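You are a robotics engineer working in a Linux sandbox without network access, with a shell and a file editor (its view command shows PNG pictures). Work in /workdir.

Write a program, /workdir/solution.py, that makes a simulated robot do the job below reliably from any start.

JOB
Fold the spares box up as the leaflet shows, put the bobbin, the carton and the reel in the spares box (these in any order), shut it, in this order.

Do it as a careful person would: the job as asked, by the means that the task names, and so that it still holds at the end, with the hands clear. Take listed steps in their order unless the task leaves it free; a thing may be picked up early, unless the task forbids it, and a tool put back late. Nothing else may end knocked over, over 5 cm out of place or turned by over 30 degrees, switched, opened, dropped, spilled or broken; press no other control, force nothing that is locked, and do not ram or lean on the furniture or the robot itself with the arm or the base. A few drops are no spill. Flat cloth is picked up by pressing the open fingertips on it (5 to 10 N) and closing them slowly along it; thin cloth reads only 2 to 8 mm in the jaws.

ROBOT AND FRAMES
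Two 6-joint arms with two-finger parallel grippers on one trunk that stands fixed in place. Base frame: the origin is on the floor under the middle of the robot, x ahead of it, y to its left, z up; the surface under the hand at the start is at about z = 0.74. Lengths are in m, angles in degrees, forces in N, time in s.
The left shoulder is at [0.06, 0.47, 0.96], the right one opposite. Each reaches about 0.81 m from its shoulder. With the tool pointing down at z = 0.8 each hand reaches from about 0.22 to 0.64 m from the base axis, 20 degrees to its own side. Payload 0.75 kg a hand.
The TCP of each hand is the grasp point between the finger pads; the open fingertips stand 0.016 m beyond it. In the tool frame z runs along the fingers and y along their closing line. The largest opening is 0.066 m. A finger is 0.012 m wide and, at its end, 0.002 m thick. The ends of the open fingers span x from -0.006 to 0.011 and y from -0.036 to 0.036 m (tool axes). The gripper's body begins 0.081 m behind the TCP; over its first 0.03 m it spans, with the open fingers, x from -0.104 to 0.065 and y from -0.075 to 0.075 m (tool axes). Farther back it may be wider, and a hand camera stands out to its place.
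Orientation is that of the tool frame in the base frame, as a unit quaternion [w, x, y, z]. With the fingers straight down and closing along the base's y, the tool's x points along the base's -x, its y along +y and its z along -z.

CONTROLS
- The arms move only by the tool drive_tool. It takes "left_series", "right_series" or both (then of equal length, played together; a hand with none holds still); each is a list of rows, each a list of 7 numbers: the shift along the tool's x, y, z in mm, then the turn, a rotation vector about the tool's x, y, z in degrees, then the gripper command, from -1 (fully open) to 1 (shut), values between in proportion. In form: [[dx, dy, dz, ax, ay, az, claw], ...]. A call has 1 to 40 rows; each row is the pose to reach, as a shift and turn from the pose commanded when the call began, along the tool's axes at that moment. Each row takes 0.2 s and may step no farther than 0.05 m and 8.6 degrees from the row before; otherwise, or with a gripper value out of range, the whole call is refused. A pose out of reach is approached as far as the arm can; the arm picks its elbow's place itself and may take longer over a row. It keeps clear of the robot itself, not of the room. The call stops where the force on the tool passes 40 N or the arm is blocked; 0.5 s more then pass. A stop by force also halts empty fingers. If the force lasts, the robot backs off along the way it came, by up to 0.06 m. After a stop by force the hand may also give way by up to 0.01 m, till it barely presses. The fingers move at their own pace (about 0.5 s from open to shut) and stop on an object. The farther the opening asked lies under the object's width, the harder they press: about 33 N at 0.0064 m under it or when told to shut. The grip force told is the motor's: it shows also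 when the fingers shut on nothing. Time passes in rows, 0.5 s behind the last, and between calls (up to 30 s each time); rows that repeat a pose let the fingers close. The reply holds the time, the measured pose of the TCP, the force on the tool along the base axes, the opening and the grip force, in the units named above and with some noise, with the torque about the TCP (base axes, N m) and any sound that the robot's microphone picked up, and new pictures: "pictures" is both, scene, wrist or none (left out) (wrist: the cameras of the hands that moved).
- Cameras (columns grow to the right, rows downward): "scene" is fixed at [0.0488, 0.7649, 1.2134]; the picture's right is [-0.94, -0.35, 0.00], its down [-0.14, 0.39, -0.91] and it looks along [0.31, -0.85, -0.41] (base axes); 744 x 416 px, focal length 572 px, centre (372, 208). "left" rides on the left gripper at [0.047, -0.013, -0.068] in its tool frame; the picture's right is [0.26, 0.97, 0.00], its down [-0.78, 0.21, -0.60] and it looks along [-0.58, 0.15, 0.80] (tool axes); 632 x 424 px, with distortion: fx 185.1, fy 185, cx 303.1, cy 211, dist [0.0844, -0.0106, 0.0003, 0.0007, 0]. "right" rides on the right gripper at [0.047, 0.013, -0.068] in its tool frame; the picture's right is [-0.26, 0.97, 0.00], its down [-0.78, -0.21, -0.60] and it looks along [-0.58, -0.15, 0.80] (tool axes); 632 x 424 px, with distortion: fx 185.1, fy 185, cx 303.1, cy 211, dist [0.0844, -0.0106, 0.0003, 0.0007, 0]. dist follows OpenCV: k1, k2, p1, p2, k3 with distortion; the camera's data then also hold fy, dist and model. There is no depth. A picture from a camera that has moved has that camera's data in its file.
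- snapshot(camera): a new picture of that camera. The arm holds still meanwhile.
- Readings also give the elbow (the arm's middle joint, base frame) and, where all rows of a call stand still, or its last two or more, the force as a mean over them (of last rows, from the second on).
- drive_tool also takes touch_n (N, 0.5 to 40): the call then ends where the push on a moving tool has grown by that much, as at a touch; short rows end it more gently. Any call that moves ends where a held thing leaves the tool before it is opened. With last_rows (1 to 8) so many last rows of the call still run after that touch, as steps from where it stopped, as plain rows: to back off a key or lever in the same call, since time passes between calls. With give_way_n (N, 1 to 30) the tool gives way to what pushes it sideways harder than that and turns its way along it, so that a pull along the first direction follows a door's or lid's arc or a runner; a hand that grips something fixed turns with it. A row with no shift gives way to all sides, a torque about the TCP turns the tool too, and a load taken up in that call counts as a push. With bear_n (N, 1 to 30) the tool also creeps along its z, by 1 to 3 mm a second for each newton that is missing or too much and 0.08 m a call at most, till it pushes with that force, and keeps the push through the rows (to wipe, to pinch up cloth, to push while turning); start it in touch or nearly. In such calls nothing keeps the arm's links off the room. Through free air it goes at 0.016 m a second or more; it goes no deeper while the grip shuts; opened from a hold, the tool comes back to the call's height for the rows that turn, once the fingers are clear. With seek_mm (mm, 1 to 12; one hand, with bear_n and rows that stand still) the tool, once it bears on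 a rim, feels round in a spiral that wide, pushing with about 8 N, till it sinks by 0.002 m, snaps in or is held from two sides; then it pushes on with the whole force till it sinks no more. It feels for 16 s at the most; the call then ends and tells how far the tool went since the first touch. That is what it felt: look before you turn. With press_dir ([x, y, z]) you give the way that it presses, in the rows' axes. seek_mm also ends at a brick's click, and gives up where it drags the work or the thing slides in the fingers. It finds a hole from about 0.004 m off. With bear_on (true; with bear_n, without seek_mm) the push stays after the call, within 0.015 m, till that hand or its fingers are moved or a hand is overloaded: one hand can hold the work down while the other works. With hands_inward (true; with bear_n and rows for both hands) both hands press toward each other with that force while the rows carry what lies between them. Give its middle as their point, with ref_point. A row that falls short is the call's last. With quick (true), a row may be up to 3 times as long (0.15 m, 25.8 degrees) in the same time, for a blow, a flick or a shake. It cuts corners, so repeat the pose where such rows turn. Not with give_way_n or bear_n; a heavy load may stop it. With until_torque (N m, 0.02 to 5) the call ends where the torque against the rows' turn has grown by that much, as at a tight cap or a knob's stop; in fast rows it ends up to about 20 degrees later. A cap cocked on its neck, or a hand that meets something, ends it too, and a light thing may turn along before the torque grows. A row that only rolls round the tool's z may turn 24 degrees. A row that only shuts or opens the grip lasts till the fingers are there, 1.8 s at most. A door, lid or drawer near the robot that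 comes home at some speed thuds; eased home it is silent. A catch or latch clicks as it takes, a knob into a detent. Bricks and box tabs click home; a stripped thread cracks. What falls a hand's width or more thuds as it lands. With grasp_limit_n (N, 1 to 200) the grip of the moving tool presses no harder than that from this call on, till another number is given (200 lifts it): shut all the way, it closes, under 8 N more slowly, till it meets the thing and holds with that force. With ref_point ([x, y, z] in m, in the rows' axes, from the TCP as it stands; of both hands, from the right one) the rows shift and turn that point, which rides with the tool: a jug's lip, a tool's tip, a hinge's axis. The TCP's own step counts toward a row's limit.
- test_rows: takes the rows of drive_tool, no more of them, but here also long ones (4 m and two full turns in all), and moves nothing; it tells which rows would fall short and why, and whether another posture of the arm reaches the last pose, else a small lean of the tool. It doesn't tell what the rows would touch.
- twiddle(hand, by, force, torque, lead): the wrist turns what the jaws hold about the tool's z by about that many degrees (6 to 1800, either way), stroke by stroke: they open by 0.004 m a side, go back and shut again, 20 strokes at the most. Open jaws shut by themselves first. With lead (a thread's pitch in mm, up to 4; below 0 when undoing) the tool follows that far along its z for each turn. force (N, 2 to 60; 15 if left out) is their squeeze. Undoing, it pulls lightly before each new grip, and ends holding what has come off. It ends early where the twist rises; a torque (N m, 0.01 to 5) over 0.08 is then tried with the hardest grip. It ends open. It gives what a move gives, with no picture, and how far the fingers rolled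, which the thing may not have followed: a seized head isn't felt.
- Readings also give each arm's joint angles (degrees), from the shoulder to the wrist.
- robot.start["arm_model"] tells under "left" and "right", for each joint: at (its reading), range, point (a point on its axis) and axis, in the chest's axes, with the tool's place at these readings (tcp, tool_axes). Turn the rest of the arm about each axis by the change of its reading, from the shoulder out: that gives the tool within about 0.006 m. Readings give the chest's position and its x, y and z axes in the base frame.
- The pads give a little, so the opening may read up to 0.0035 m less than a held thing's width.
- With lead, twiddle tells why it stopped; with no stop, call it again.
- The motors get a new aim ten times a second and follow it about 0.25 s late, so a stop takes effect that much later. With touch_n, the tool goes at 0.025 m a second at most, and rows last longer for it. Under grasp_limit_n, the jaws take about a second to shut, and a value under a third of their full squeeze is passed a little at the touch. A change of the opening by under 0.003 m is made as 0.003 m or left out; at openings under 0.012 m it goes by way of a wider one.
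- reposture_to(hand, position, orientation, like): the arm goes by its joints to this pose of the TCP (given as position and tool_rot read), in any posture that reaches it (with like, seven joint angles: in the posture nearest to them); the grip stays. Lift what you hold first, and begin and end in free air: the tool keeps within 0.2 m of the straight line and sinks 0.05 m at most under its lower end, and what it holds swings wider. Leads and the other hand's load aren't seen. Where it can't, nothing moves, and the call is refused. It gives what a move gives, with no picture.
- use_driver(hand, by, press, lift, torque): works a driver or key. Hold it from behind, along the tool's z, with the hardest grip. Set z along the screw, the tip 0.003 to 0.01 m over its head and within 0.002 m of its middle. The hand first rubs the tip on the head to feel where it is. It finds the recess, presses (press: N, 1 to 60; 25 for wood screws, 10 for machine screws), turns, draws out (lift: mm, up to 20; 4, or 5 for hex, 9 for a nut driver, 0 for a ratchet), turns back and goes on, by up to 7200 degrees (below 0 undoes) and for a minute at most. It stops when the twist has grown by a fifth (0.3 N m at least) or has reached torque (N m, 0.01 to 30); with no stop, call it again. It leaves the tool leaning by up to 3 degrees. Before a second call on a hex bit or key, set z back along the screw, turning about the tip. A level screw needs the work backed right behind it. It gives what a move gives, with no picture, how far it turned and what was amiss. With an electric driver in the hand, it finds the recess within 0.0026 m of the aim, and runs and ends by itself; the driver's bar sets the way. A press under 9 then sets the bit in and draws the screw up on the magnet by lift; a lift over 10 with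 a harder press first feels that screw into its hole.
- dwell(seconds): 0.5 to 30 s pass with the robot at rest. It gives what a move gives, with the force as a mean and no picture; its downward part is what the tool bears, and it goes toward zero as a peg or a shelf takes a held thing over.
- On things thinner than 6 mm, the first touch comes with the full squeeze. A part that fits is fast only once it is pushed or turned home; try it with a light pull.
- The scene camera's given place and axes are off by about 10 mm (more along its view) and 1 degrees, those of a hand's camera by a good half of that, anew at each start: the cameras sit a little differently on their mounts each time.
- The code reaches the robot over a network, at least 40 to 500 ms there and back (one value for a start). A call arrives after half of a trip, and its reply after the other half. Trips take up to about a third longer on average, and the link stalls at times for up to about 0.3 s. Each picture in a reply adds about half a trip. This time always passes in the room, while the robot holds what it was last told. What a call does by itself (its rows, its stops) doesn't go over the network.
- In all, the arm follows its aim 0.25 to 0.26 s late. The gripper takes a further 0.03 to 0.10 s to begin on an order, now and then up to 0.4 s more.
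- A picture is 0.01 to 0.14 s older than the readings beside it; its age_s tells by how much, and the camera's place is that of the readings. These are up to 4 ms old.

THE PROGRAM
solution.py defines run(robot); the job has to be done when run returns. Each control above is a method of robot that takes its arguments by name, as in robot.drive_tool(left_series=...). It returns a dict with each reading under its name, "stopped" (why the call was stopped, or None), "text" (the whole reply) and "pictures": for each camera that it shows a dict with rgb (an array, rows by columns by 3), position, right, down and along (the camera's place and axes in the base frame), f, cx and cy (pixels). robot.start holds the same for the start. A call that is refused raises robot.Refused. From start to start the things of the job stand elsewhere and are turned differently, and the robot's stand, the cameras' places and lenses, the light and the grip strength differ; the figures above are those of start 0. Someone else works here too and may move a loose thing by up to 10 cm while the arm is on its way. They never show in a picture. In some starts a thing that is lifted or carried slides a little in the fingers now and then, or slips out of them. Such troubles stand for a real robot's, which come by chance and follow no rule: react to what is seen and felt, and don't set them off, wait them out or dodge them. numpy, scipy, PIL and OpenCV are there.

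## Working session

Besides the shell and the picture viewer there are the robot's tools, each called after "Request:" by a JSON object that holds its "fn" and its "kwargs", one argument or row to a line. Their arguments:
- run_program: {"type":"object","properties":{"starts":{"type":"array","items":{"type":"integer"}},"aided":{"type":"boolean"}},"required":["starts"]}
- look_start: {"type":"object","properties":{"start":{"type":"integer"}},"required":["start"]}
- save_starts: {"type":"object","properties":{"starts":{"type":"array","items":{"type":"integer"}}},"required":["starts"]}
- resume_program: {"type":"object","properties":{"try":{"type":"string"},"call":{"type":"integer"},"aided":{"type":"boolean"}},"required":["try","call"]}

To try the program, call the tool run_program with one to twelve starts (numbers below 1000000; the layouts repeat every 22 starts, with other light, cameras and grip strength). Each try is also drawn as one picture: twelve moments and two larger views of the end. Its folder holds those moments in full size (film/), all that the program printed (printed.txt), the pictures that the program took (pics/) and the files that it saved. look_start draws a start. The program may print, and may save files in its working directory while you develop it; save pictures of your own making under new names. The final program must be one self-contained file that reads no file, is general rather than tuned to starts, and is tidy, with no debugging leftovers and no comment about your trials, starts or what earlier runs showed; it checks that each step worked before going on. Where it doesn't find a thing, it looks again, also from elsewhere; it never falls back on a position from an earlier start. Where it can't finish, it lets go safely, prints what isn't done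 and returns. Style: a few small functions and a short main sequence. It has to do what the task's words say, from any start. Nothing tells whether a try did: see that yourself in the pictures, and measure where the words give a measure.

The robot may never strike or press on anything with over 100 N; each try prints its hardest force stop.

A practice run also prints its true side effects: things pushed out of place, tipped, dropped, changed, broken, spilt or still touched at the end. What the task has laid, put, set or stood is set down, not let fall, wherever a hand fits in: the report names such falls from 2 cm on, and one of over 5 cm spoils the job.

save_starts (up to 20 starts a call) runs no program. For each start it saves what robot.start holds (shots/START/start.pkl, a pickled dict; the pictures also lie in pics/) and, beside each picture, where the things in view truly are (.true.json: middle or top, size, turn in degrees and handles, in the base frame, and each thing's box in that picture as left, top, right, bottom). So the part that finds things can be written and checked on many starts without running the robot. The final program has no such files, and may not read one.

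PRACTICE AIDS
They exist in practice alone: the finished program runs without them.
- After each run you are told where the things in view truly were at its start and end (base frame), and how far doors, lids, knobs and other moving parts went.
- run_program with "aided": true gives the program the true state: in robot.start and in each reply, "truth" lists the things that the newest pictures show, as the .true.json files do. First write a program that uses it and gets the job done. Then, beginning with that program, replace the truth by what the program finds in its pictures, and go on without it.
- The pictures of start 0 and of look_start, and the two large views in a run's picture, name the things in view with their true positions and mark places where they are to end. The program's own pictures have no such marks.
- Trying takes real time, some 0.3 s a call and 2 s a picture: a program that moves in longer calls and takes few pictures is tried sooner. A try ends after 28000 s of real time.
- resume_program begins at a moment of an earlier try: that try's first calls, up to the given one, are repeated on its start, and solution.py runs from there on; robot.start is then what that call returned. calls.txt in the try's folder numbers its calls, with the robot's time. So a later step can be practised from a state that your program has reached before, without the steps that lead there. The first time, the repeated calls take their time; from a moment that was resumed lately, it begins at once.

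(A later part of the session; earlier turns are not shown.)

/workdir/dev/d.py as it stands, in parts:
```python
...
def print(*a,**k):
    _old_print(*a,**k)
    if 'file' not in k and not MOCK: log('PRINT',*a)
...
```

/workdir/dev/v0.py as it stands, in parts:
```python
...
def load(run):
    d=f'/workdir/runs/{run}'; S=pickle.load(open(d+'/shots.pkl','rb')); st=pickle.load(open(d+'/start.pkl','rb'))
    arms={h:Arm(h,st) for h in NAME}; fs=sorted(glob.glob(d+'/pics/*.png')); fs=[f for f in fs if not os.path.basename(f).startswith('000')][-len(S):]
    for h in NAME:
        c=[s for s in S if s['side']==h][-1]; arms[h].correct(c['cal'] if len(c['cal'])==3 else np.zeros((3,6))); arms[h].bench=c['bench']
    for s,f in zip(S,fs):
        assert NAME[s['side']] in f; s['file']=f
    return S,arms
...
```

View /tmp/a.png

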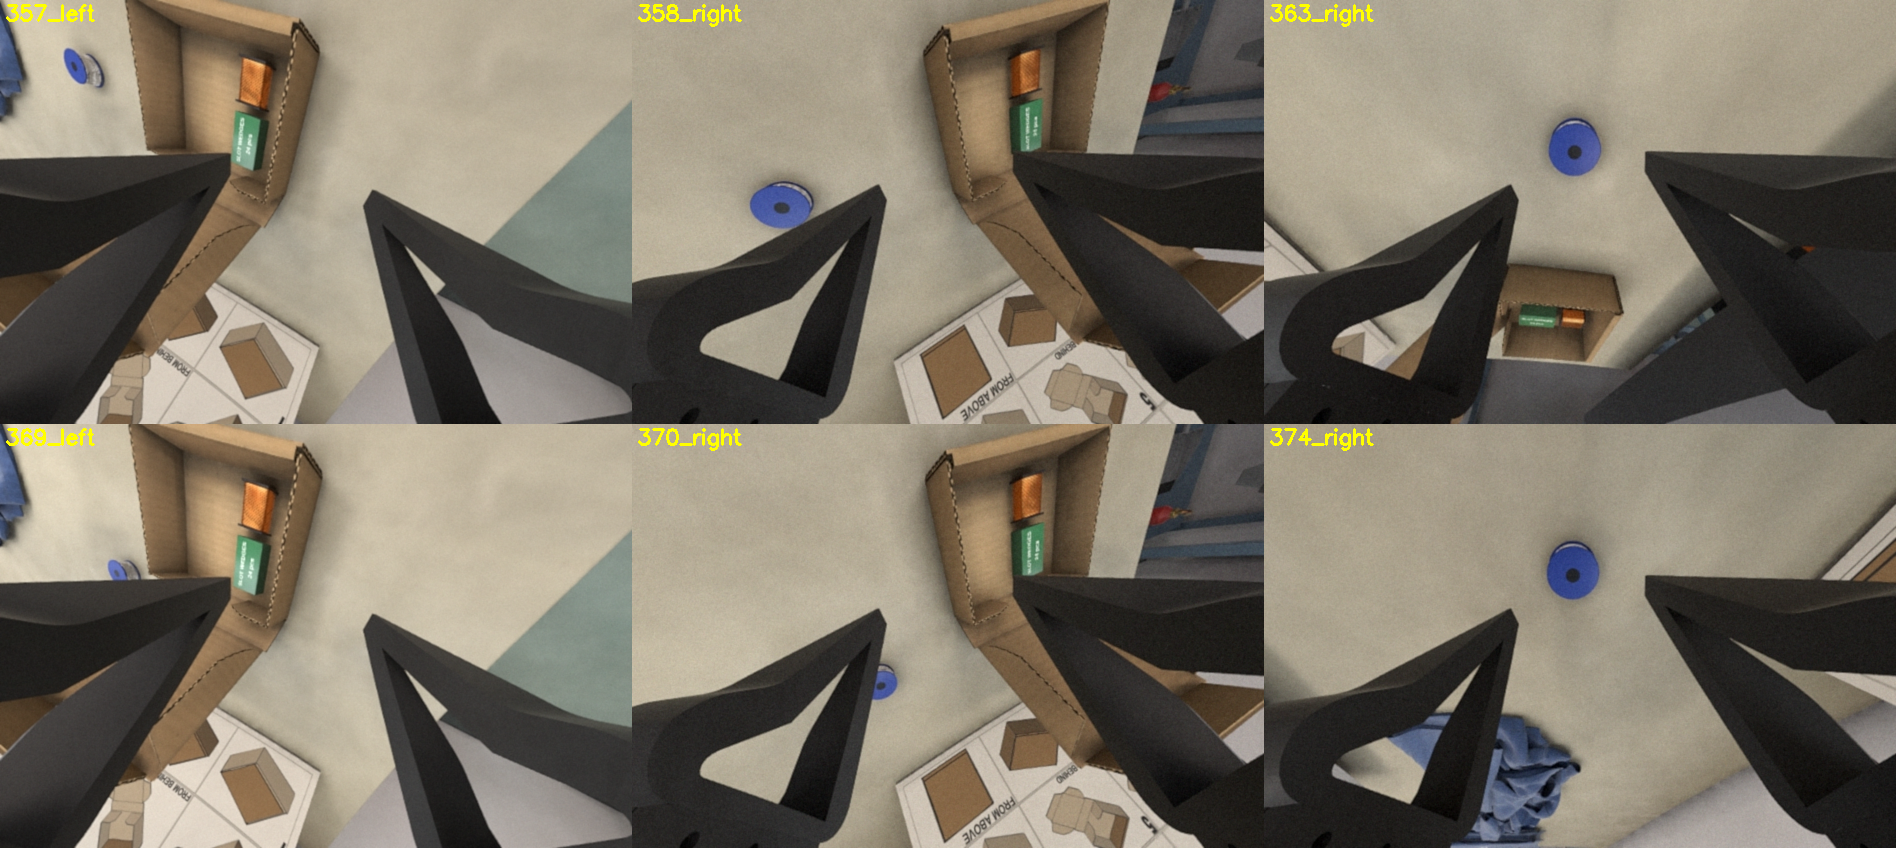

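```bash
cd /workdir; python3 - <<'P'
import cv2,json,numpy as np
r='runs/071_start1013/pics/'
for n in ('363_right','374_right'):
    j=json.load(open(r+n+'.json')); im=cv2.imread(r+n+'.png').astype(int)
    m=((im[...,0]-im[...,2])>60); m[260:]=0
    y,x=np.nonzero(m); K=np.array([[j['f'],0,j['cx']],[0,j.get('fy',j['f']),j['cy']],[0,0,1]])
    u=cv2.undistortPoints(np.array([[[x.mean(),y.mean()]]]),K,np.array(j['dist']))[0,0]
    d=u[0]*np.array(j['right'])+u[1]*np.array(j['down'])+np.array(j['along']); p=np.array(j['position'])
    print(n,(p+d*(0.757-p[2])/d[2]).round(3))
P
cmp solution.py dev/final_071.py && echo same
```

```text
363_right [ 0.378 -0.212  0.757]
374_right [ 0.471 -0.154  0.757]
same
```

Request:
{"fn": "run_program", "kwargs": {
  "starts": [1022,1023,1024,1025,1026,1027,1028,1029,1030,1031,1032]
}}

```text
start 1022: the program ran to its end; ended at 641 s after 342 calls; force stops 0; side effects: none; picture: runs/072_start1022/film.png
truly, at the start (base frame, m): spares box middle [0.263, 0.095, 0.741], turned -66.0 degrees; bobbin middle [0.534, 0.268, 0.749], turned 47.0 degrees; spares box inside top [0.265, 0.096, 0.743], turned -66.0 degrees; carton middle [0.317, 0.305, 0.748], turned -167.0 degrees; reel middle [0.368, -0.123, 0.749], turned -18.0 degrees; spares box right side middle [0.303, 0.004, 0.741], turned to -0.0 degrees (shut 90.0, open 0.0); spares box right back ear middle [0.384, 0.04, 0.741], turned to 0.0 degrees (shut 90.0, open 0.0); spares box right front ear middle [0.219, -0.032, 0.741], turned to -0.0 degrees (shut 90.0, open 0.0); spares box left lid wing middle [0.389, 0.247, 0.741], turned to 0.0 degrees (shut 90.0, open 0.0); spares box right lid wing middle [0.46, 0.085, 0.741], turned to 0.0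 degrees (shut 90.0, open 0.0); spares box back wall middle [0.345, 0.131, 0.741], turned to -0.0 degrees (shut 90.0, open 0.0); spares box left back ear middle [0.305, 0.221, 0.741], turned to 0.0 degrees (shut 90.0, open 0.0); spares box front wall middle [0.182, 0.059, 0.741], turned to -0.0 degrees (shut 90.0, open 0.0); spares box lid middle [0.422, 0.165, 0.741], turned to -0.0 degrees (shut 90.0, open 0.0); spares box wall top middle [0.158, 0.049, 0.741], turned to -0.0 degrees (shut 90.0, open 0.0); spares box lid flap middle [0.495, 0.197, 0.741], turned to 0.0 degrees (shut 90.0, open 0.0)
truly, at the end (base frame, m): spares box middle [0.36, 0.037, 0.741], turned -86.0 degrees; spares box inside top [0.362, 0.037, 0.743], turned -86.0 degrees; spares box left lid wing middle [0.36, 0.106, 0.77], turned to 98.2 degrees (shut 90.0, open 0.0); spares box left side middle [0.355, 0.113, 0.764], turned to 89.9 degrees (shut 90.0, open 0.0); spares box right lid wing middle [0.369, -0.032, 0.77], turned to 99.7 degrees (shut 90.0, open 0.0); spares box right side middle [0.365, -0.04, 0.764], turned to 89.5 degrees (shut 90.0, open 0.0); spares box lid middle [0.367, 0.037, 0.786], turned to 93.0 degrees (shut 90.0, open 0.0); spares box wall top middle [0.297, 0.032, 0.787], turned to 87.4 degrees (shut 90.0, open 0.0); spares box back wall middle [0.427, 0.041, 0.764], turned to 87.2 degrees (shut 90.0, open 0.0); spares box lid flap middle [0.305, 0.033, 0.768], turned to 86.5 degrees (shut 90.0, open 0.0); spares box inner wall middle [0.3, 0.033, 0.765], turned to 91.7 degrees (shut 90.0, open 0.0); spares box front wall middle [0.293, 0.032, 0.764], turned to 89.3 degrees (shut 90.0, open 0.0); box leaflet middle [0.727, 0.051, 0.873], turned -87.0 degrees
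truly, parts that move: spares box right side turns from 90 (shut) to 0 (open) degrees: -0 at the start, -0.1 to 137.8 on the way, 89.5 at the end; spares box right back ear turns from 90 (shut) to 0 (open) degrees: 0 at the start, -6.8 to 155.6 on the way, 89.4 at the end; spares box right front ear turns from 90 (shut) to 0 (open) degrees: -0 at the start, -6.9 to 155.6 on the way, 89.6 at the end; spares box left lid wing turns from 90 (shut) to 0 (open) degrees: 0 at the start, 0 to 172 on the way, 98.2 at the end; spares box right lid wing turns from 90 (shut) to 0 (open) degrees: 0 at the start, 0 to 172 on the way, 99.7 at the end; spares box back wall turns from 90 (shut) to 0 (open) degrees: -0 at the start, -1.1 to 90.7 on the way, 87.2 at the end; spares box left back ear turns from 90 (shut) to 0 (open) degrees: 0 at the start, -7.9 to 152.5 on the way, 89.4 at the end; spares box front wall turns from 90 (shut) to 0 (open) degrees: -0 at the start, -0 to 90.7 on the way, 89.3 at the end
The box is folded, filled and shut.

start 1023: the program ran to its end; ended at 667 s after 357 calls; force stops 0; side effects: none; picture: runs/072_start1023/film.png
truly, at the start (base frame, m): spares box middle [0.362, -0.086, 0.741], turned -106.0 degrees; bobbin middle [0.611, 0.12, 0.749], turned -8.0 degrees; spares box inside top [0.364, -0.086, 0.743], turned -106.0 degrees; carton middle [0.432, 0.134, 0.748], turned -72.0 degrees; reel middle [0.436, -0.312, 0.749], turned 69.0 degrees; spares box right side middle [0.335, -0.181, 0.741], turned to -0.0 degrees (shut 90.0, open 0.0); spares box right back ear middle [0.421, -0.205, 0.741], turned to 0.0 degrees (shut 90.0, open 0.0); spares box left front ear middle [0.301, 0.034, 0.741], turned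 to -0.0 degrees (shut 90.0, open 0.0); spares box back wall middle [0.448, -0.11, 0.741], turned to -0.0 degrees (shut 90.0, open 0.0); spares box left side middle [0.39, 0.009, 0.741], turned to -0.0 degrees (shut 90.0, open 0.0); spares box right front ear middle [0.247, -0.156, 0.741], turned to -0.0 degrees (shut 90.0, open 0.0); spares box right lid wing middle [0.507, -0.219, 0.741], turned to 0.0 degrees (shut 90.0, open 0.0); spares box front wall middle [0.277, -0.061, 0.741], turned to -0.0 degrees (shut 90.0, open 0.0); spares box lid middle [0.529, -0.133, 0.741], turned to -0.0 degrees (shut 90.0, open 0.0); spares box wall top middle [0.252, -0.054, 0.741], turned to -0.0 degrees (shut 90.0, open 0.0); spares box inner wall middle [0.227, -0.047, 0.741], turned to 0.0 degrees (shut 90.0, open 0.0)
truly, at the end (base frame, m): spares box middle [0.352, -0.037, 0.741], turned -92.0 degrees; spares box right lid wing middle [0.354, -0.106, 0.771], turned to 99.7 degrees (shut 90.0, open 0.0); spares box right side middle [0.35, -0.114, 0.764], turned to 89.4 degrees (shut 90.0, open 0.0); spares box left lid wing middle [0.359, 0.033, 0.771], turned to 97.6 degrees (shut 90.0, open 0.0); spares box left side middle [0.355, 0.04, 0.764], turned to 89.6 degrees (shut 90.0, open 0.0); spares box right front ear middle [0.287, -0.083, 0.764], turned to 89.6 degrees (shut 90.0, open 0.0); spares box lid middle [0.359, -0.037, 0.787], turned to 92.2 degrees (shut 90.0, open 0.0); spares box wall top middle [0.289, -0.035, 0.787], turned to 85.3 degrees (shut 90.0, open 0.0); spares box back wall middle [0.42, -0.039, 0.764], turned to 87.2 degrees (shut 90.0, open 0.0); spares box lid flap middle [0.297, -0.035, 0.77], turned to 87.2 degrees (shut 90.0, open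 0.0); spares box inner wall middle [0.293, -0.035, 0.765], turned to 93.8 degrees (shut 90.0, open 0.0); spares box front wall middle [0.285, -0.035, 0.764], turned to 89.4 degrees (shut 90.0, open 0.0); box leaflet middle [0.774, -0.064, 0.873], turned -89.0 degrees
truly, parts that move: spares box right side turns from 90 (shut) to 0 (open) degrees: -0 at the start, -0 to 134.2 on the way, 89.4 at the end; spares box right back ear turns from 90 (shut) to 0 (open) degrees: 0 at the start, -0.2 to 153.4 on the way, 89.4 at the end; spares box left front ear turns from 90 (shut) to 0 (open) degrees: -0 at the start, -4.9 to 152.6 on the way, 89.6 at the end; spares box back wall turns from 90 (shut) to 0 (open) degrees: -0 at the start, -2.4 to 90.6 on the way, 87.2 at the end; spares box left side turns from 90 (shut) to 0 (open) degrees: -0 at the start, -0 to 136.8 on the way, 89.6 at the end; spares box right front ear turns from 90 (shut) to 0 (open) degrees: -0 at the start, -0.1 to 152.7 on the way, 89.6 at the end; spares box right lid wing turns from 90 (shut) to 0 (open) degrees: 0 at the start, 0 to 172 on the way, 99.7 at the end; spares box front wall turns from 90 (shut) to 0 (open) degrees: -0 at the start, -0 to 90.6 on the way, 89.4 at the end
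Went wrong: fold_side 1: the bobbin is not in the fingers
The box is folded, filled and shut.

start 1024: the program ran to its end; ended at 671 s after 360 calls; force stops 0; side effects: none; picture: runs/072_start1024/film.png
truly, at the start (base frame, m): spares box middle [0.367, 0.123, 0.741], turned -84.0 degrees; bobbin middle [0.352, 0.305, 0.749], turned 37.0 degrees; spares box inside top [0.368, 0.123, 0.743], turned -84.0 degrees; carton middle [0.421, 0.305, 0.748], turned -142.0 degrees; reel middle [0.425, -0.117, 0.749], turned -97.0 degrees; spares box right front ear middle [0.285, 0.015, 0.741], turned to -0.0 degrees (shut 90.0, open 0.0); spares box right side middle [0.376, 0.024, 0.741], turned to -0.0 degrees (shut 90.0, open 0.0); spares box front wall middle [0.278, 0.114, 0.741], turned to -0.0 degrees (shut 90.0, open 0.0); spares box wall top middle [0.252, 0.111, 0.741], turned to -0.0 degrees (shut 90.0, open 0.0); spares box inner wall middle [0.227, 0.109, 0.741], turned to -0.0 degrees (shut 90.0, open 0.0); spares box right back ear middle [0.465, 0.033, 0.741], turned to 0.0 degrees (shut 90.0, open 0.0); spares box left back ear middle [0.445, 0.23, 0.741], turned to 0.0 degrees (shut 90.0, open 0.0); spares box left side middle [0.357, 0.221, 0.741], turned to -0.0 degrees (shut 90.0, open 0.0); spares box back wall middle [0.455, 0.132, 0.741], turned to -0.0 degrees (shut 90.0, open 0.0); spares box left lid wing middle [0.533, 0.228, 0.741], turned to 0.0 degrees (shut 90.0, open 0.0); spares box left front ear middle [0.265, 0.212, 0.741], turned to -0.0 degrees (shut 90.0, open 0.0)
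truly, at the end (base frame, m): spares box inside top [0.366, 0.034, 0.743], turned -88.0 degrees; spares box right lid wing middle [0.371, -0.035, 0.769], turned to 99.7 degrees (shut 90.0, open 0.0); spares box left lid wing middle [0.366, 0.104, 0.769], turned to 96.4 degrees (shut 90.0, open 0.0); spares box right side middle [0.367, -0.043, 0.764], turned to 89.5 degrees (shut 90.0, open 0.0); spares box left side middle [0.361, 0.11, 0.764], turned to 89.3 degrees (shut 90.0, open 0.0); spares box right front ear middle [0.303, -0.017, 0.764], turned to 89.6 degrees (shut 90.0, open 0.0); spares box lid middle [0.371, 0.034, 0.786], turned to 93.2 degrees (shut 90.0, open 0.0); spares box wall top middle [0.301, 0.031, 0.787], turned to 84.5 degrees (shut 90.0, open 0.0); spares box back wall middle [0.432, 0.036, 0.764], turned to 87.3 degrees (shut 90.0, open 0.0); spares box lid flap middle [0.309, 0.031, 0.767], turned to 86.4 degrees (shut 90.0, open 0.0); spares box inner wall middle [0.304, 0.031, 0.765], turned to 94.6 degrees (shut 90.0, open 0.0); spares box front wall middle [0.297, 0.031, 0.764], turned to 89.4 degrees (shut 90.0, open 0.0)
truly, parts that move: spares box right front ear turns from 90 (shut) to 0 (open) degrees: -0 at the start, -0.7 to 156.1 on the way, 89.6 at the end; spares box right side turns from 90 (shut) to 0 (open) degrees: -0 at the start, -0.1 to 134.5 on the way, 89.5 at the end; spares box front wall turns from 90 (shut) to 0 (open) degrees: -0 at the start, -0.1 to 90.7 on the way, 89.4 at the end; spares box wall top turns from 90 (shut) to 0 (open) degrees: -0 at the start, -0 to 98.1 on the way, 84.5 at the end; spares box inner wall turns from 90 (shut) to 0 (open) degrees: -0 at the start, -0 to 109.8 on the way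, 94.6 at the end; spares box right back ear turns from 90 (shut) to 0 (open) degrees: 0 at the start, -0.7 to 154.2 on the way, 89.4 at the end; spares box left back ear turns from 90 (shut) to 0 (open) degrees: 0 at the start, -6.4 to 153.2 on the way, 89.5 at the end; spares box left side turns from 90 (shut) to 0 (open) degrees: -0 at the start, -0.1 to 137.6 on the way, 89.3 at the end
The box is folded, filled and shut.

start 1025: the program ran to its end; ended at 715 s after 364 calls; force stops 0; side effects: none; picture: runs/072_start1025/film.png
truly, at the start (base frame, m): spares box middle [0.355, -0.084, 0.741], turned -96.0 degrees; bobbin middle [0.439, 0.123, 0.749], turned 13.0 degrees; spares box inside top [0.357, -0.084, 0.743], turned -96.0 degrees; carton middle [0.515, 0.135, 0.748], turned -115.0 degrees; reel middle [0.342, -0.312, 0.749], turned -130.0 degrees; spares box left front ear middle [0.274, 0.024, 0.741], turned to -0.0 degrees (shut 90.0, open 0.0); spares box right side middle [0.345, -0.183, 0.741], turned to -0.0 degrees (shut 90.0, open 0.0); spares box left side middle [0.365, 0.015, 0.741], turned to -0.0 degrees (shut 90.0, open 0.0); spares box right front ear middle [0.253, -0.173, 0.741], turned to -0.0 degrees (shut 90.0, open 0.0); spares box front wall middle [0.266, -0.075, 0.741], turned to -0.0 degrees (shut 90.0, open 0.0); spares box right back ear middle [0.433, -0.192, 0.741], turned to 0.0 degrees (shut 90.0, open 0.0); spares box wall top middle [0.24, -0.072, 0.741], turned to -0.0 degrees (shut 90.0, open 0.0); spares box back wall middle [0.444, -0.093, 0.741], turned to -0.0 degrees (shut 90.0, open 0.0); spares box inner wall middle [0.215, -0.069, 0.741], turned to 0.0 degrees (shut 90.0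, open 0.0); spares box left back ear middle [0.453, 0.005, 0.741], turned to 0.0 degrees (shut 90.0, open 0.0); spares box right lid wing middle [0.521, -0.191, 0.741], turned to 0.0 degrees (shut 90.0, open 0.0)
truly, at the end (base frame, m): spares box inside top [0.367, -0.035, 0.743], turned -90.0 degrees; spares box left lid wing middle [0.369, 0.035, 0.768], turned to 97.4 degrees (shut 90.0, open 0.0); spares box left side middle [0.365, 0.042, 0.764], turned to 90.2 degrees (shut 90.0, open 0.0); spares box right side middle [0.365, -0.112, 0.764], turned to 89.3 degrees (shut 90.0, open 0.0); spares box right lid wing middle [0.369, -0.104, 0.768], turned to 99.9 degrees (shut 90.0, open 0.0); spares box lid middle [0.371, -0.035, 0.785], turned to 93.2 degrees (shut 90.0, open 0.0); spares box wall top middle [0.301, -0.035, 0.787], turned to 85.9 degrees (shut 90.0, open 0.0); spares box back wall middle [0.432, -0.035, 0.764], turned to 88.1 degrees (shut 90.0, open 0.0); spares box lid flap middle [0.309, -0.035, 0.766], turned to 86.5 degrees (shut 90.0, open 0.0); spares box inner wall middle [0.305, -0.035, 0.765], turned to 93.2 degrees (shut 90.0, open 0.0); spares box front wall middle [0.298, -0.035, 0.764], turned to 89.3 degrees (shut 90.0, open 0.0); box leaflet middle [0.729, -0.08, 0.873], turned -90.0 degrees
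truly, parts that move: spares box left front ear turns from 90 (shut) to 0 (open) degrees: -0 at the start, -4.7 to 154.7 on the way, 89.6 at the end; spares box right side turns from 90 (shut) to 0 (open) degrees: -0 at the start, -0 to 137.5 on the way, 89.3 at the end; spares box left side turns from 90 (shut) to 0 (open) degrees: -0 at the start, -0 to 136.7 on the way, 90.2 at the end; spares box right front ear turns from 90 (shut) to 0 (open) degrees: -0 at the start, -6.4 to 154.4 on the way, 89.6 at the end; spares box front wall turns from 90 (shut) to 0 (open) degrees: -0 at the start, -0 to 90.6 on the way, 89.3 at the end; spares box right back ear turns from 90 (shut) to 0 (open) degrees: 0 at the start, -6.4 to 153.6 on the way, 89.4 at the end; spares box wall top turns from 90 (shut) to 0 (open) degrees: -0 at the start, -0 to 98.4 on the way, 85.9 at the end; spares box back wall turns from 90 (shut) to 0 (open) degrees: -0 at the start, -1.9 to 90.7 on the way, 88.1 at the end
The box is folded, filled and shut.

start 1026: the program ran to its end; ended at 703 s after 361 calls; force stops 0; side effects: none; picture: runs/072_start1026/film.png
truly, at the start (base frame, m): spares box middle [0.351, -0.092, 0.741], turned -73.0 degrees; bobbin middle [0.591, 0.086, 0.749], turned -2.0 degrees; spares box inside top [0.353, -0.091, 0.743], turned -73.0 degrees; carton middle [0.426, 0.119, 0.748], turned -148.0 degrees; reel middle [0.279, -0.3, 0.749], turned -116.0 degrees; spares box left back ear middle [0.408, 0.028, 0.741], turned to 0.0 degrees (shut 90.0, open 0.0); spares box left side middle [0.323, 0.003, 0.741], turned to -0.0 degrees (shut 90.0, open 0.0); spares box left lid wing middle [0.494, 0.044, 0.741], turned to 0.0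 degrees (shut 90.0, open 0.0); spares box left front ear middle [0.235, -0.023, 0.741], turned to -0.0 degrees (shut 90.0, open 0.0); spares box right front ear middle [0.292, -0.213, 0.741], turned to -0.0 degrees (shut 90.0, open 0.0); spares box right side middle [0.38, -0.187, 0.741], turned to -0.0 degrees (shut 90.0, open 0.0); spares box back wall middle [0.437, -0.066, 0.741], turned to -0.0 degrees (shut 90.0, open 0.0); spares box lid middle [0.517, -0.042, 0.741], turned to -0.0 degrees (shut 90.0, open 0.0); spares box right back ear middle [0.465, -0.161, 0.741], turned to 0.0 degrees (shut 90.0, open 0.0); spares box front wall middle [0.266, -0.117, 0.741], turned to -0.0 degrees (shut 90.0, open 0.0); spares box wall top middle [0.241, -0.125, 0.741], turned to -0.0 degrees (shut 90.0, open 0.0)
truly, at the end (base frame, m): spares box middle [0.365, -0.035, 0.741], turned -93.0 degrees; spares box inside top [0.367, -0.035, 0.743], turned -93.0 degrees; spares box left lid wing middle [0.374, 0.034, 0.77], turned to 100.1 degrees (shut 90.0, open 0.0); spares box left side middle [0.37, 0.042, 0.764], turned to 89.8 degrees (shut 90.0, open 0.0); spares box right lid wing middle [0.366, -0.104, 0.77], turned to 99.9 degrees (shut 90.0, open 0.0); spares box right side middle [0.361, -0.111, 0.764], turned to 90.1 degrees (shut 90.0, open 0.0); spares box lid middle [0.372, -0.035, 0.786], turned to 92.9 degrees (shut 90.0, open 0.0); spares box wall top middle [0.302, -0.031, 0.787], turned to 86.2 degrees (shut 90.0, open 0.0); spares box back wall middle [0.433, -0.038, 0.764], turned to 87.2 degrees (shut 90.0, open 0.0); spares box lid flap middle [0.31, -0.031, 0.768], turned to 86.6 degrees (shut 90.0, open 0.0); spares box inner wall middle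 [0.306, -0.031, 0.765], turned to 92.9 degrees (shut 90.0, open 0.0); spares box front wall middle [0.299, -0.031, 0.764], turned to 89.3 degrees (shut 90.0, open 0.0); box leaflet middle [0.783, -0.066, 0.873], turned -91.0 degrees
truly, parts that move: spares box left back ear turns from 90 (shut) to 0 (open) degrees: 0 at the start, -7.4 to 152.9 on the way, 89.4 at the end; spares box left side turns from 90 (shut) to 0 (open) degrees: -0 at the start, -0 to 138 on the way, 89.8 at the end; spares box left lid wing turns from 90 (shut) to 0 (open) degrees: 0 at the start, 0 to 172 on the way, 100.1 at the end; spares box left front ear turns from 90 (shut) to 0 (open) degrees: -0 at the start, -7.4 to 152.8 on the way, 89.6 at the end; spares box right front ear turns from 90 (shut) to 0 (open) degrees: -0 at the start, -1 to 153.3 on the way, 89.6 at the end; spares box right side turns from 90 (shut) to 0 (open) degrees: -0 at the start, -0 to 134.7 on the way, 90.1 at the end; spares box back wall turns from 90 (shut) to 0 (open) degrees: -0 at the start, -1.4 to 90.6 on the way, 87.2 at the end; spares box lid turns from 90 (shut) to 0 (open) degrees: -0 at the start, -0.3 to 92.9 on the way, 92.9 at the end
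The box is folded, filled and shut.

start 1027: the program ran to its end; ended at 711 s after 356 calls; force stops 0; side effects: none; picture: runs/072_start1027/film.png
truly, at the start (base frame, m): spares box middle [0.371, -0.088, 0.741], turned -65.0 degrees; bobbin middle [0.42, 0.095, 0.749], turned -133.0 degrees; spares box inside top [0.373, -0.087, 0.743], turned -65.0 degrees; carton middle [0.591, 0.139, 0.748], turned -159.0 degrees; reel middle [0.294, -0.31, 0.749], turned 77.0 degrees; spares box right side middle [0.414, -0.178, 0.741], turned to -0.0 degrees (shut 90.0, open 0.0); spares box left back ear middle [0.409, 0.039, 0.741], turned to 0.0 degrees (shut 90.0, open 0.0); spares box left side middle [0.329, 0.002, 0.741], turned to -0.0 degrees (shut 90.0, open 0.0); spares box right front ear middle [0.331, -0.217, 0.741], turned to -0.0 degrees (shut 90.0, open 0.0); spares box right back ear middle [0.494, -0.139, 0.741], turned to 0.0 degrees (shut 90.0, open 0.0); spares box left lid wing middle [0.493, 0.068, 0.741], turned to 0.0 degrees (shut 90.0, open 0.0); spares box left front ear middle [0.246, -0.038, 0.741], turned to -0.0 degrees (shut 90.0, open 0.0); spares box back wall middle [0.452, -0.05, 0.741], turned to -0.0 degrees (shut 90.0, open 0.0); spares box right lid wing middle [0.568, -0.093, 0.741], turned to 0.0 degrees (shut 90.0, open 0.0); spares box front wall middle [0.291, -0.126, 0.741], turned to -0.0 degrees (shut 90.0, open 0.0); spares box lid middle [0.528, -0.014, 0.741], turned to -0.0 degrees (shut 90.0, open 0.0)
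truly, at the end (base frame, m): spares box inside top [0.359, -0.039, 0.743], turned -93.0 degrees; spares box right lid wing middle [0.358, -0.108, 0.769], turned to 100.2 degrees (shut 90.0, open 0.0); spares box right side middle [0.353, -0.115, 0.764], turned to 89.6 degrees (shut 90.0, open 0.0); spares box left lid wing middle [0.366, 0.03, 0.769], turned to 98.5 degrees (shut 90.0, open 0.0); spares box left side middle [0.362, 0.038, 0.764], turned to 89.3 degrees (shut 90.0, open 0.0); spares box lid middle [0.364, -0.039, 0.786], turned to 93.2 degrees (shut 90.0, open 0.0); spares box wall top middle [0.294, -0.035, 0.787], turned to 87.1 degrees (shut 90.0, open 0.0); spares box back wall middle [0.425, -0.043, 0.764], turned to 87.3 degrees (shut 90.0, open 0.0); spares box lid flap middle [0.302, -0.036, 0.767], turned to 86.3 degrees (shut 90.0, open 0.0); spares box inner wall middle [0.298, -0.035, 0.765], turned to 92.0 degrees (shut 90.0, open 0.0); spares box front wall middle [0.291, -0.035, 0.764], turned to 89.3 degrees (shut 90.0, open 0.0); box leaflet middle [0.777, -0.101, 0.873], turned -89.0 degrees
truly, parts that move: spares box right side turns from 90 (shut) to 0 (open) degrees: -0 at the start, -0.1 to 135.4 on the way, 89.6 at the end; spares box left back ear turns from 90 (shut) to 0 (open) degrees: 0 at the start, -4.4 to 153.9 on the way, 89.3 at the end; spares box left side turns from 90 (shut) to 0 (open) degrees: -0 at the start, -0.1 to 136.6 on the way, 89.3 at the end; spares box right front ear turns from 90 (shut) to 0 (open) degrees: -0 at the start, -2.2 to 151.9 on the way, 89.6 at the end; spares box right back ear turns from 90 (shut) to 0 (open) degrees: 0 at the start, -2.1 to 153.1 on the way, 89.4 at the end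; spares box left lid wing turns from 90 (shut) to 0 (open) degrees: 0 at the start, 0 to 172 on the way, 98.5 at the end; spares box left front ear turns from 90 (shut) to 0 (open) degrees: -0 at the start, -4.4 to 153.1 on the way, 89.6 at the end; spares box back wall turns from 90 (shut) to 0 (open) degrees: -0 at the start, -1.3 to 90.7 on the way, 87.3 at the end
The box is folded, filled and shut.

start 1028: the program ran to its end; ended at 781 s after 366 calls; force stops 0; side effects: none; picture: runs/072_start1028/film.png
truly, at the start (base frame, m): spares box middle [0.339, -0.063, 0.741], turned -86.0 degrees; bobbin middle [0.278, 0.088, 0.749], turned 62.0 degrees; spares box inside top [0.34, -0.063, 0.743], turned -86.0 degrees; carton middle [0.462, 0.125, 0.748], turned 110.0 degrees; reel middle [0.524, -0.244, 0.749], turned 94.0 degrees; spares box left back ear middle [0.421, 0.042, 0.741], turned to 0.0 degrees (shut 90.0, open 0.0); spares box left side middle [0.332, 0.036, 0.741], turned to -0.0 degrees (shut 90.0, open 0.0); spares box left lid wing middle [0.508, 0.037, 0.741], turned to 0.0 degrees (shut 90.0, open 0.0); spares box right side middle [0.345, -0.162, 0.741], turned to -0.0 degrees (shut 90.0, open 0.0); spares box left front ear middle [0.241, 0.03, 0.741], turned to -0.0 degrees (shut 90.0, open 0.0); spares box right front ear middle [0.253, -0.168, 0.741], turned to -0.0 degrees (shut 90.0, open 0.0); spares box front wall middle [0.249, -0.069, 0.741], turned to -0.0 degrees (shut 90.0, open 0.0); spares box right back ear middle [0.433, -0.156, 0.741], turned to 0.0 degrees (shut 90.0, open 0.0); spares box wall top middle [0.224, -0.07, 0.741], turned to -0.0 degrees (shut 90.0, open 0.0); spares box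 back wall middle [0.428, -0.057, 0.741], turned to -0.0 degrees (shut 90.0, open 0.0); spares box inner wall middle [0.198, -0.072, 0.741], turned to 0.0 degrees (shut 90.0, open 0.0)
truly, at the end (base frame, m): spares box middle [0.359, -0.036, 0.741], turned -93.0 degrees; spares box left lid wing middle [0.367, 0.032, 0.77], turned to 100.3 degrees (shut 90.0, open 0.0); spares box right lid wing middle [0.359, -0.106, 0.77], turned to 100.3 degrees (shut 90.0, open 0.0); spares box left side middle [0.363, 0.04, 0.764], turned to 89.5 degrees (shut 90.0, open 0.0); spares box right side middle [0.355, -0.113, 0.764], turned to 89.5 degrees (shut 90.0, open 0.0); spares box lid middle [0.366, -0.037, 0.787], turned to 92.4 degrees (shut 90.0, open 0.0); spares box wall top middle [0.295, -0.033, 0.787], turned to 84.7 degrees (shut 90.0, open 0.0); spares box back wall middle [0.426, -0.04, 0.764], turned to 87.3 degrees (shut 90.0, open 0.0); spares box lid flap middle [0.304, -0.033, 0.769], turned to 87.1 degrees (shut 90.0, open 0.0); spares box inner wall middle [0.299, -0.033, 0.765], turned to 94.4 degrees (shut 90.0, open 0.0); spares box front wall middle [0.292, -0.033, 0.764], turned to 89.4 degrees (shut 90.0, open 0.0); box leaflet middle [0.723, -0.049, 0.873], turned -92.0 degrees
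truly, parts that move: spares box left back ear turns from 90 (shut) to 0 (open) degrees: 0 at the start, -3.4 to 154.5 on the way, 90 at the end; spares box left side turns from 90 (shut) to 0 (open) degrees: -0 at the start, -0 to 136.1 on the way, 89.5 at the end; spares box left lid wing turns from 90 (shut) to 0 (open) degrees: 0 at the start, 0 to 172 on the way, 100.3 at the end; spares box right side turns from 90 (shut) to 0 (open) degrees: -0 at the start, -0 to 135.3 on the way, 89.5 at the end; spares box left front ear turns from 90 (shut) to 0 (open) degrees: -0 at the start, -3.5 to 151.7 on the way, 89.6 at the end; spares box right front ear turns from 90 (shut) to 0 (open) degrees: -0 at the start, -2 to 154.1 on the way, 89.6 at the end; spares box front wall turns from 90 (shut) to 0 (open) degrees: -0 at the start, -0 to 90.6 on the way, 89.4 at the end; spares box right back ear turns from 90 (shut) to 0 (open) degrees: 0 at the start, -2 to 153.8 on the way, 90 at the end
The box is folded, filled and shut.

start 1029: the program ran to its end; ended at 657 s after 351 calls; force stops 0; side effects: none; picture: runs/072_start1029/film.png
truly, at the start (base frame, m): spares box middle [0.317, -0.06, 0.741], turned -95.0 degrees; bobbin middle [0.404, 0.136, 0.749], turned 82.0 degrees; spares box inside top [0.319, -0.06, 0.743], turned -95.0 degrees; carton middle [0.544, 0.082, 0.748], turned 99.0 degrees; reel middle [0.48, -0.226, 0.749], turned 0.0 degrees; spares box left side middle [0.326, 0.039, 0.741], turned to -0.0 degrees (shut 90.0, open 0.0); spares box right back ear middle [0.396, -0.166, 0.741], turned to 0.0 degrees (shut 90.0, open 0.0); spares box left back ear middle [0.415, 0.031, 0.741], turned to 0.0 degrees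 (shut 90.0, open 0.0); spares box right side middle [0.308, -0.158, 0.741], turned to -0.0 degrees (shut 90.0, open 0.0); spares box left front ear middle [0.235, 0.048, 0.741], turned to -0.0 degrees (shut 90.0, open 0.0); spares box right lid wing middle [0.484, -0.165, 0.741], turned to 0.0 degrees (shut 90.0, open 0.0); spares box right front ear middle [0.216, -0.15, 0.741], turned to -0.0 degrees (shut 90.0, open 0.0); spares box back wall middle [0.406, -0.068, 0.741], turned to -0.0 degrees (shut 90.0, open 0.0); spares box left lid wing middle [0.501, 0.012, 0.741], turned to 0.0 degrees (shut 90.0, open 0.0); spares box front wall middle [0.228, -0.051, 0.741], turned to -0.0 degrees (shut 90.0, open 0.0); spares box wall top middle [0.202, -0.049, 0.741], turned to -0.0 degrees (shut 90.0, open 0.0)
truly, at the end (base frame, m): spares box middle [0.361, -0.039, 0.741], turned -94.0 degrees; spares box inside top [0.362, -0.04, 0.743], turned -94.0 degrees; spares box right lid wing middle [0.36, -0.109, 0.77], turned to 99.9 degrees (shut 90.0, open 0.0); spares box right side middle [0.355, -0.116, 0.764], turned to 89.9 degrees (shut 90.0, open 0.0); spares box left lid wing middle [0.37, 0.03, 0.77], turned to 97.7 degrees (shut 90.0, open 0.0); spares box left side middle [0.366, 0.037, 0.764], turned to 89.7 degrees (shut 90.0, open 0.0); spares box lid middle [0.368, -0.04, 0.786], turned to 92.9 degrees (shut 90.0, open 0.0); spares box wall top middle [0.297, -0.035, 0.787], turned to 87.8 degrees (shut 90.0, open 0.0); spares box back wall middle [0.428, -0.044, 0.764], turned to 87.3 degrees (shut 90.0, open 0.0); spares box lid flap middle [0.305, -0.036, 0.768], turned to 86.7 degrees (shut 90.0, open 0.0); spares box inner wall middle [0.301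, -0.035, 0.765], turned to 91.3 degrees (shut 90.0, open 0.0); spares box front wall middle [0.294, -0.035, 0.764], turned to 89.3 degrees (shut 90.0, open 0.0); box leaflet middle [0.726, -0.082, 0.873], turned -88.0 degrees
truly, parts that move: spares box left side turns from 90 (shut) to 0 (open) degrees: -0 at the start, -0 to 134 on the way, 89.7 at the end; spares box right back ear turns from 90 (shut) to 0 (open) degrees: 0 at the start, -2.5 to 153.9 on the way, 89.9 at the end; spares box left back ear turns from 90 (shut) to 0 (open) degrees: 0 at the start, -0.1 to 154.3 on the way, 90 at the end; spares box right side turns from 90 (shut) to 0 (open) degrees: -0 at the start, -0 to 135.6 on the way, 89.9 at the end; spares box left front ear turns from 90 (shut) to 0 (open) degrees: -0 at the start, -0.1 to 152.1 on the way, 89.6 at the end; spares box right lid wing turns from 90 (shut) to 0 (open) degrees: 0 at the start, 0 to 172 on the way, 99.9 at the end; spares box right front ear turns from 90 (shut) to 0 (open) degrees: -0 at the start, -2.5 to 154.7 on the way, 89.6 at the end; spares box back wall turns from 90 (shut) to 0 (open) degrees: -0 at the start, -0.8 to 90.7 on the way, 87.3 at the end
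The box is folded, filled and shut.

start 1030: the program ran to its end; ended at 609 s after 322 calls; force stops 0; side effects: none; picture: runs/072_start1030/film.png
truly, at the start (base frame, m): spares box middle [0.28, 0.002, 0.741], turned -83.0 degrees; bobbin middle [0.409, 0.195, 0.749], turned 119.0 degrees; spares box inside top [0.282, 0.003, 0.743], turned -83.0 degrees; carton middle [0.332, 0.231, 0.748], turned 24.0 degrees; reel middle [0.361, -0.144, 0.749], turned -103.0 degrees; spares box right side middle [0.292, -0.096, 0.741], turned to -0.0 degrees (shut 90.0, open 0.0); spares box left back ear middle [0.356, 0.111, 0.741], turned to 0.0 degrees (shut 90.0, open 0.0); spares box right front ear middle [0.201, -0.107, 0.741], turned to -0.0 degrees (shut 90.0, open 0.0); spares box left lid wing middle [0.444, 0.111, 0.741], turned to 0.0 degrees (shut 90.0, open 0.0); spares box left side middle [0.268, 0.101, 0.741], turned to -0.0 degrees (shut 90.0, open 0.0); spares box right back ear middle [0.38, -0.085, 0.741], turned to 0.0 degrees (shut 90.0, open 0.0); spares box front wall middle [0.192, -0.008, 0.741], turned to -0.0 degrees (shut 90.0, open 0.0); spares box wall top middle [0.166, -0.011, 0.741], turned to -0.0 degrees (shut 90.0, open 0.0); spares box back wall middle [0.369, 0.013, 0.741], turned to -0.0 degrees (shut 90.0, open 0.0); spares box left front ear middle [0.177, 0.09, 0.741], turned to -0.0 degrees (shut 90.0, open 0.0); spares box right lid wing middle [0.466, -0.065, 0.741], turned to 0.0 degrees (shut 90.0, open 0.0)
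truly, at the end (base frame, m): spares box middle [0.358, 0.029, 0.741], turned -88.0 degrees; spares box inside top [0.36, 0.029, 0.743], turned -88.0 degrees; spares box left lid wing middle [0.361, 0.098, 0.769], turned to 99.8 degrees (shut 90.0, open 0.0); spares box left side middle [0.356, 0.105, 0.764], turned to 90.0 degrees (shut 90.0, open 0.0); spares box right lid wing middle [0.365, -0.04, 0.769], turned to 99.9 degrees (shut 90.0, open 0.0); spares box right side middle [0.361, -0.047, 0.764], turned to 90.4 degrees (shut 90.0, open 0.0); spares box lid middle [0.365, 0.029, 0.786], turned to 93.2 degrees (shut 90.0, open 0.0); spares box wall top middle [0.295, 0.027, 0.787], turned to 88.3 degrees (shut 90.0, open 0.0); spares box back wall middle [0.426, 0.031, 0.764], turned to 87.3 degrees (shut 90.0, open 0.0); spares box lid flap middle [0.303, 0.027, 0.767], turned to 86.4 degrees (shut 90.0, open 0.0); spares box inner wall middle [0.299, 0.027, 0.764], turned to 90.8 degrees (shut 90.0, open 0.0); spares box front wall middle [0.291, 0.027, 0.764], turned to 89.3 degrees (shut 90.0, open 0.0); box leaflet middle [0.728, 0.008, 0.873], turned -88.0 degrees
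truly, parts that move: spares box right side turns from 90 (shut) to 0 (open) degrees: -0 at the start, -0 to 136.5 on the way, 90.4 at the end; spares box left back ear turns from 90 (shut) to 0 (open) degrees: 0 at the start, -10.6 to 152.4 on the way, 89.4 at the end; spares box right front ear turns from 90 (shut) to 0 (open) degrees: -0 at the start, -4.2 to 154.1 on the way, 89.6 at the end; spares box left lid wing turns from 90 (shut) to 0 (open) degrees: 0 at the start, 0 to 172 on the way, 99.8 at the end; spares box left side turns from 90 (shut) to 0 (open) degrees: -0 at the start, -0 to 139.5 on the way, 90 at the end; spares box right back ear turns from 90 (shut) to 0 (open) degrees: 0 at the start, -4.1 to 153.8 on the way, 89.4 at the end; spares box front wall turns from 90 (shut) to 0 (open) degrees: -0 at the start, -0 to 90.7 on the way, 89.3 at the end; spares box wall top turns from 90 (shut) to 0 (open) degrees: -0 at the start, -0 to 98.2 on the way, 88.3 at the end
The box is folded, filled and shut.

start 1031: the program ran to its end; ended at 685 s after 378 calls; force stops 0; side effects: none; picture: runs/072_start1031/film.png
truly, at the start (base frame, m): spares box middle [0.382, 0.025, 0.741], turned -69.0 degrees; bobbin middle [0.583, 0.206, 0.749], turned 79.0 degrees; spares box inside top [0.383, 0.025, 0.743], turned -69.0 degrees; carton middle [0.414, 0.219, 0.748], turned 49.0 degrees; reel middle [0.372, -0.188, 0.749], turned -81.0 degrees; spares box left side middle [0.347, 0.118, 0.741], turned to -0.0 degrees (shut 90.0, open 0.0); spares box left front ear middle [0.261, 0.085, 0.741], turned to -0.0 degrees (shut 90.0, open 0.0); spares box right front ear middle [0.331, -0.1, 0.741], turned to -0.0 degrees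 (shut 90.0, open 0.0); spares box wall top middle [0.274, -0.016, 0.741], turned to -0.0 degrees (shut 90.0, open 0.0); spares box inner wall middle [0.25, -0.025, 0.741], turned to -0.0 degrees (shut 90.0, open 0.0); spares box left back ear middle [0.43, 0.149, 0.741], turned to 0.0 degrees (shut 90.0, open 0.0); spares box front wall middle [0.298, -0.007, 0.741], turned to -0.0 degrees (shut 90.0, open 0.0); spares box right side middle [0.417, -0.068, 0.741], turned to -0.0 degrees (shut 90.0, open 0.0); spares box back wall middle [0.465, 0.056, 0.741], turned to -0.0 degrees (shut 90.0, open 0.0); spares box left lid wing middle [0.515, 0.17, 0.741], turned to 0.0 degrees (shut 90.0, open 0.0); spares box right back ear middle [0.5, -0.036, 0.741], turned to 0.0 degrees (shut 90.0, open 0.0)
truly, at the end (base frame, m): spares box middle [0.364, 0.032, 0.741], turned -87.0 degrees; spares box inside top [0.366, 0.033, 0.743], turned -87.0 degrees; spares box right lid wing middle [0.372, -0.036, 0.77], turned to 99.6 degrees (shut 90.0, open 0.0); spares box left lid wing middle [0.364, 0.102, 0.77], turned to 99.6 degrees (shut 90.0, open 0.0); spares box right side middle [0.369, -0.044, 0.764], turned to 89.2 degrees (shut 90.0, open 0.0); spares box left side middle [0.359, 0.109, 0.764], turned to 89.9 degrees (shut 90.0, open 0.0); spares box lid middle [0.371, 0.033, 0.786], turned to 92.9 degrees (shut 90.0, open 0.0); spares box wall top middle [0.3, 0.029, 0.787], turned to 84.2 degrees (shut 90.0, open 0.0); spares box back wall middle [0.431, 0.036, 0.764], turned to 87.3 degrees (shut 90.0, open 0.0); spares box lid flap middle [0.309, 0.029, 0.768], turned to 86.6 degrees (shut 90.0, open 0.0); spares box inner wall middle [0.304, 0.029, 0.765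], turned to 94.9 degrees (shut 90.0, open 0.0); spares box front wall middle [0.297, 0.028, 0.764], turned to 89.4 degrees (shut 90.0, open 0.0)
truly, parts that move: spares box left side turns from 90 (shut) to 0 (open) degrees: -0 at the start, -0.1 to 137.3 on the way, 89.9 at the end; spares box left front ear turns from 90 (shut) to 0 (open) degrees: -0 at the start, -5.9 to 154.6 on the way, 89.6 at the end; spares box right front ear turns from 90 (shut) to 0 (open) degrees: -0 at the start, -4.8 to 154 on the way, 89.6 at the end; spares box wall top turns from 90 (shut) to 0 (open) degrees: -0 at the start, -0 to 97.9 on the way, 84.2 at the end; spares box inner wall turns from 90 (shut) to 0 (open) degrees: -0 at the start, -0 to 108.3 on the way, 94.9 at the end; spares box left back ear turns from 90 (shut) to 0 (open) degrees: 0 at the start, -5.9 to 152.8 on the way, 90.2 at the end; spares box front wall turns from 90 (shut) to 0 (open) degrees: -0 at the start, -0 to 90.7 on the way, 89.4 at the end; spares box right side turns from 90 (shut) to 0 (open) degrees: -0 at the start, -0 to 136.8 on the way, 89.2 at the end
Went wrong: pack reel: the reel is not in the fingers
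The box is folded, filled and shut.

start 1032: the program ran to its end; ended at 686 s after 369 calls; force stops 0; side effects: none; picture: runs/072_start1032/film.png
truly, at the start (base frame, m): spares box middle [0.359, 0.026, 0.741], turned -101.0 degrees; bobbin middle [0.453, 0.191, 0.749], turned -82.0 degrees; spares box inside top [0.361, 0.025, 0.743], turned -101.0 degrees; carton middle [0.53, 0.169, 0.748], turned 8.0 degrees; reel middle [0.463, -0.172, 0.749], turned -161.0 degrees; spares box left side middle [0.378, 0.123, 0.741], turned to -0.0 degrees (shut 90.0, open 0.0); spares box right side middle [0.341, -0.072, 0.741], turned to -0.0 degrees (shut 90.0, open 0.0); spares box left back ear middle [0.465, 0.107, 0.741], turned to 0.0 degrees (shut 90.0, open 0.0); spares box left front ear middle [0.288, 0.14, 0.741], turned to -0.0 degrees (shut 90.0, open 0.0); spares box right back ear middle [0.428, -0.088, 0.741], turned to 0.0 degrees (shut 90.0, open 0.0); spares box right front ear middle [0.251, -0.055, 0.741], turned to -0.0 degrees (shut 90.0, open 0.0); spares box back wall middle [0.447, 0.009, 0.741], turned to -0.0 degrees (shut 90.0, open 0.0); spares box left lid wing middle [0.549, 0.08, 0.741], turned to 0.0 degrees (shut 90.0, open 0.0); spares box front wall middle [0.272, 0.042, 0.741], turned to -0.0 degrees (shut 90.0, open 0.0); spares box wall top middle [0.246, 0.047, 0.741], turned to -0.0 degrees (shut 90.0, open 0.0); spares box right lid wing middle [0.516, -0.094, 0.741], turned to 0.0 degrees (shut 90.0, open 0.0)
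truly, at the end (base frame, m): spares box middle [0.359, 0.029, 0.741], turned -88.0 degrees; spares box inside top [0.361, 0.029, 0.743], turned -88.0 degrees; spares box left lid wing middle [0.361, 0.098, 0.77], turned to 99.6 degrees (shut 90.0, open 0.0); spares box left side middle [0.356, 0.106, 0.764], turned to 89.4 degrees (shut 90.0, open 0.0); spares box right lid wing middle [0.366, -0.04, 0.77], turned to 99.8 degrees (shut 90.0, open 0.0); spares box right side middle [0.362, -0.048, 0.764], turned to 89.6 degrees (shut 90.0, open 0.0); spares box lid middle [0.366, 0.029, 0.786], turned to 92.9 degrees (shut 90.0, open 0.0); spares box wall top middle [0.296, 0.026, 0.787], turned to 88.0 degrees (shut 90.0, open 0.0); spares box back wall middle [0.427, 0.031, 0.764], turned to 87.2 degrees (shut 90.0, open 0.0); spares box lid flap middle [0.304, 0.027, 0.768], turned to 86.6 degrees (shut 90.0, open 0.0); spares box inner wall middle [0.299, 0.027, 0.765], turned to 91.1 degrees (shut 90.0, open 0.0); spares box front wall middle [0.292, 0.026, 0.764], turned to 89.3 degrees (shut 90.0, open 0.0); box leaflet middle [0.784, 0.041, 0.873], turned -90.0 degrees
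truly, parts that move: spares box left side turns from 90 (shut) to 0 (open) degrees: -0 at the start, -0 to 136.7 on the way, 89.4 at the end; spares box right side turns from 90 (shut) to 0 (open) degrees: -0 at the start, -0 to 136.4 on the way, 89.6 at the end; spares box left back ear turns from 90 (shut) to 0 (open) degrees: 0 at the start, -4.6 to 152.5 on the way, 89.4 at the end; spares box left front ear turns from 90 (shut) to 0 (open) degrees: -0 at the start, -4.6 to 150.9 on the way, 89.6 at the end; spares box right back ear turns from 90 (shut) to 0 (open) degrees: 0 at the start, -4.1 to 153 on the way, 89.4 at the end; spares box right front ear turns from 90 (shut) to 0 (open) degrees: -0 at the start, -4.1 to 153.9 on the way, 89.6 at the end; spares box back wall turns from 90 (shut) to 0 (open) degrees: -0 at the start, -1.7 to 90.6 on the way, 87.2 at the end; spares box left lid wing turns from 90 (shut) to 0 (open) degrees: 0 at the start, 0 to 172 on the way, 99.6 at the end
The box is folded, filled and shut.
```

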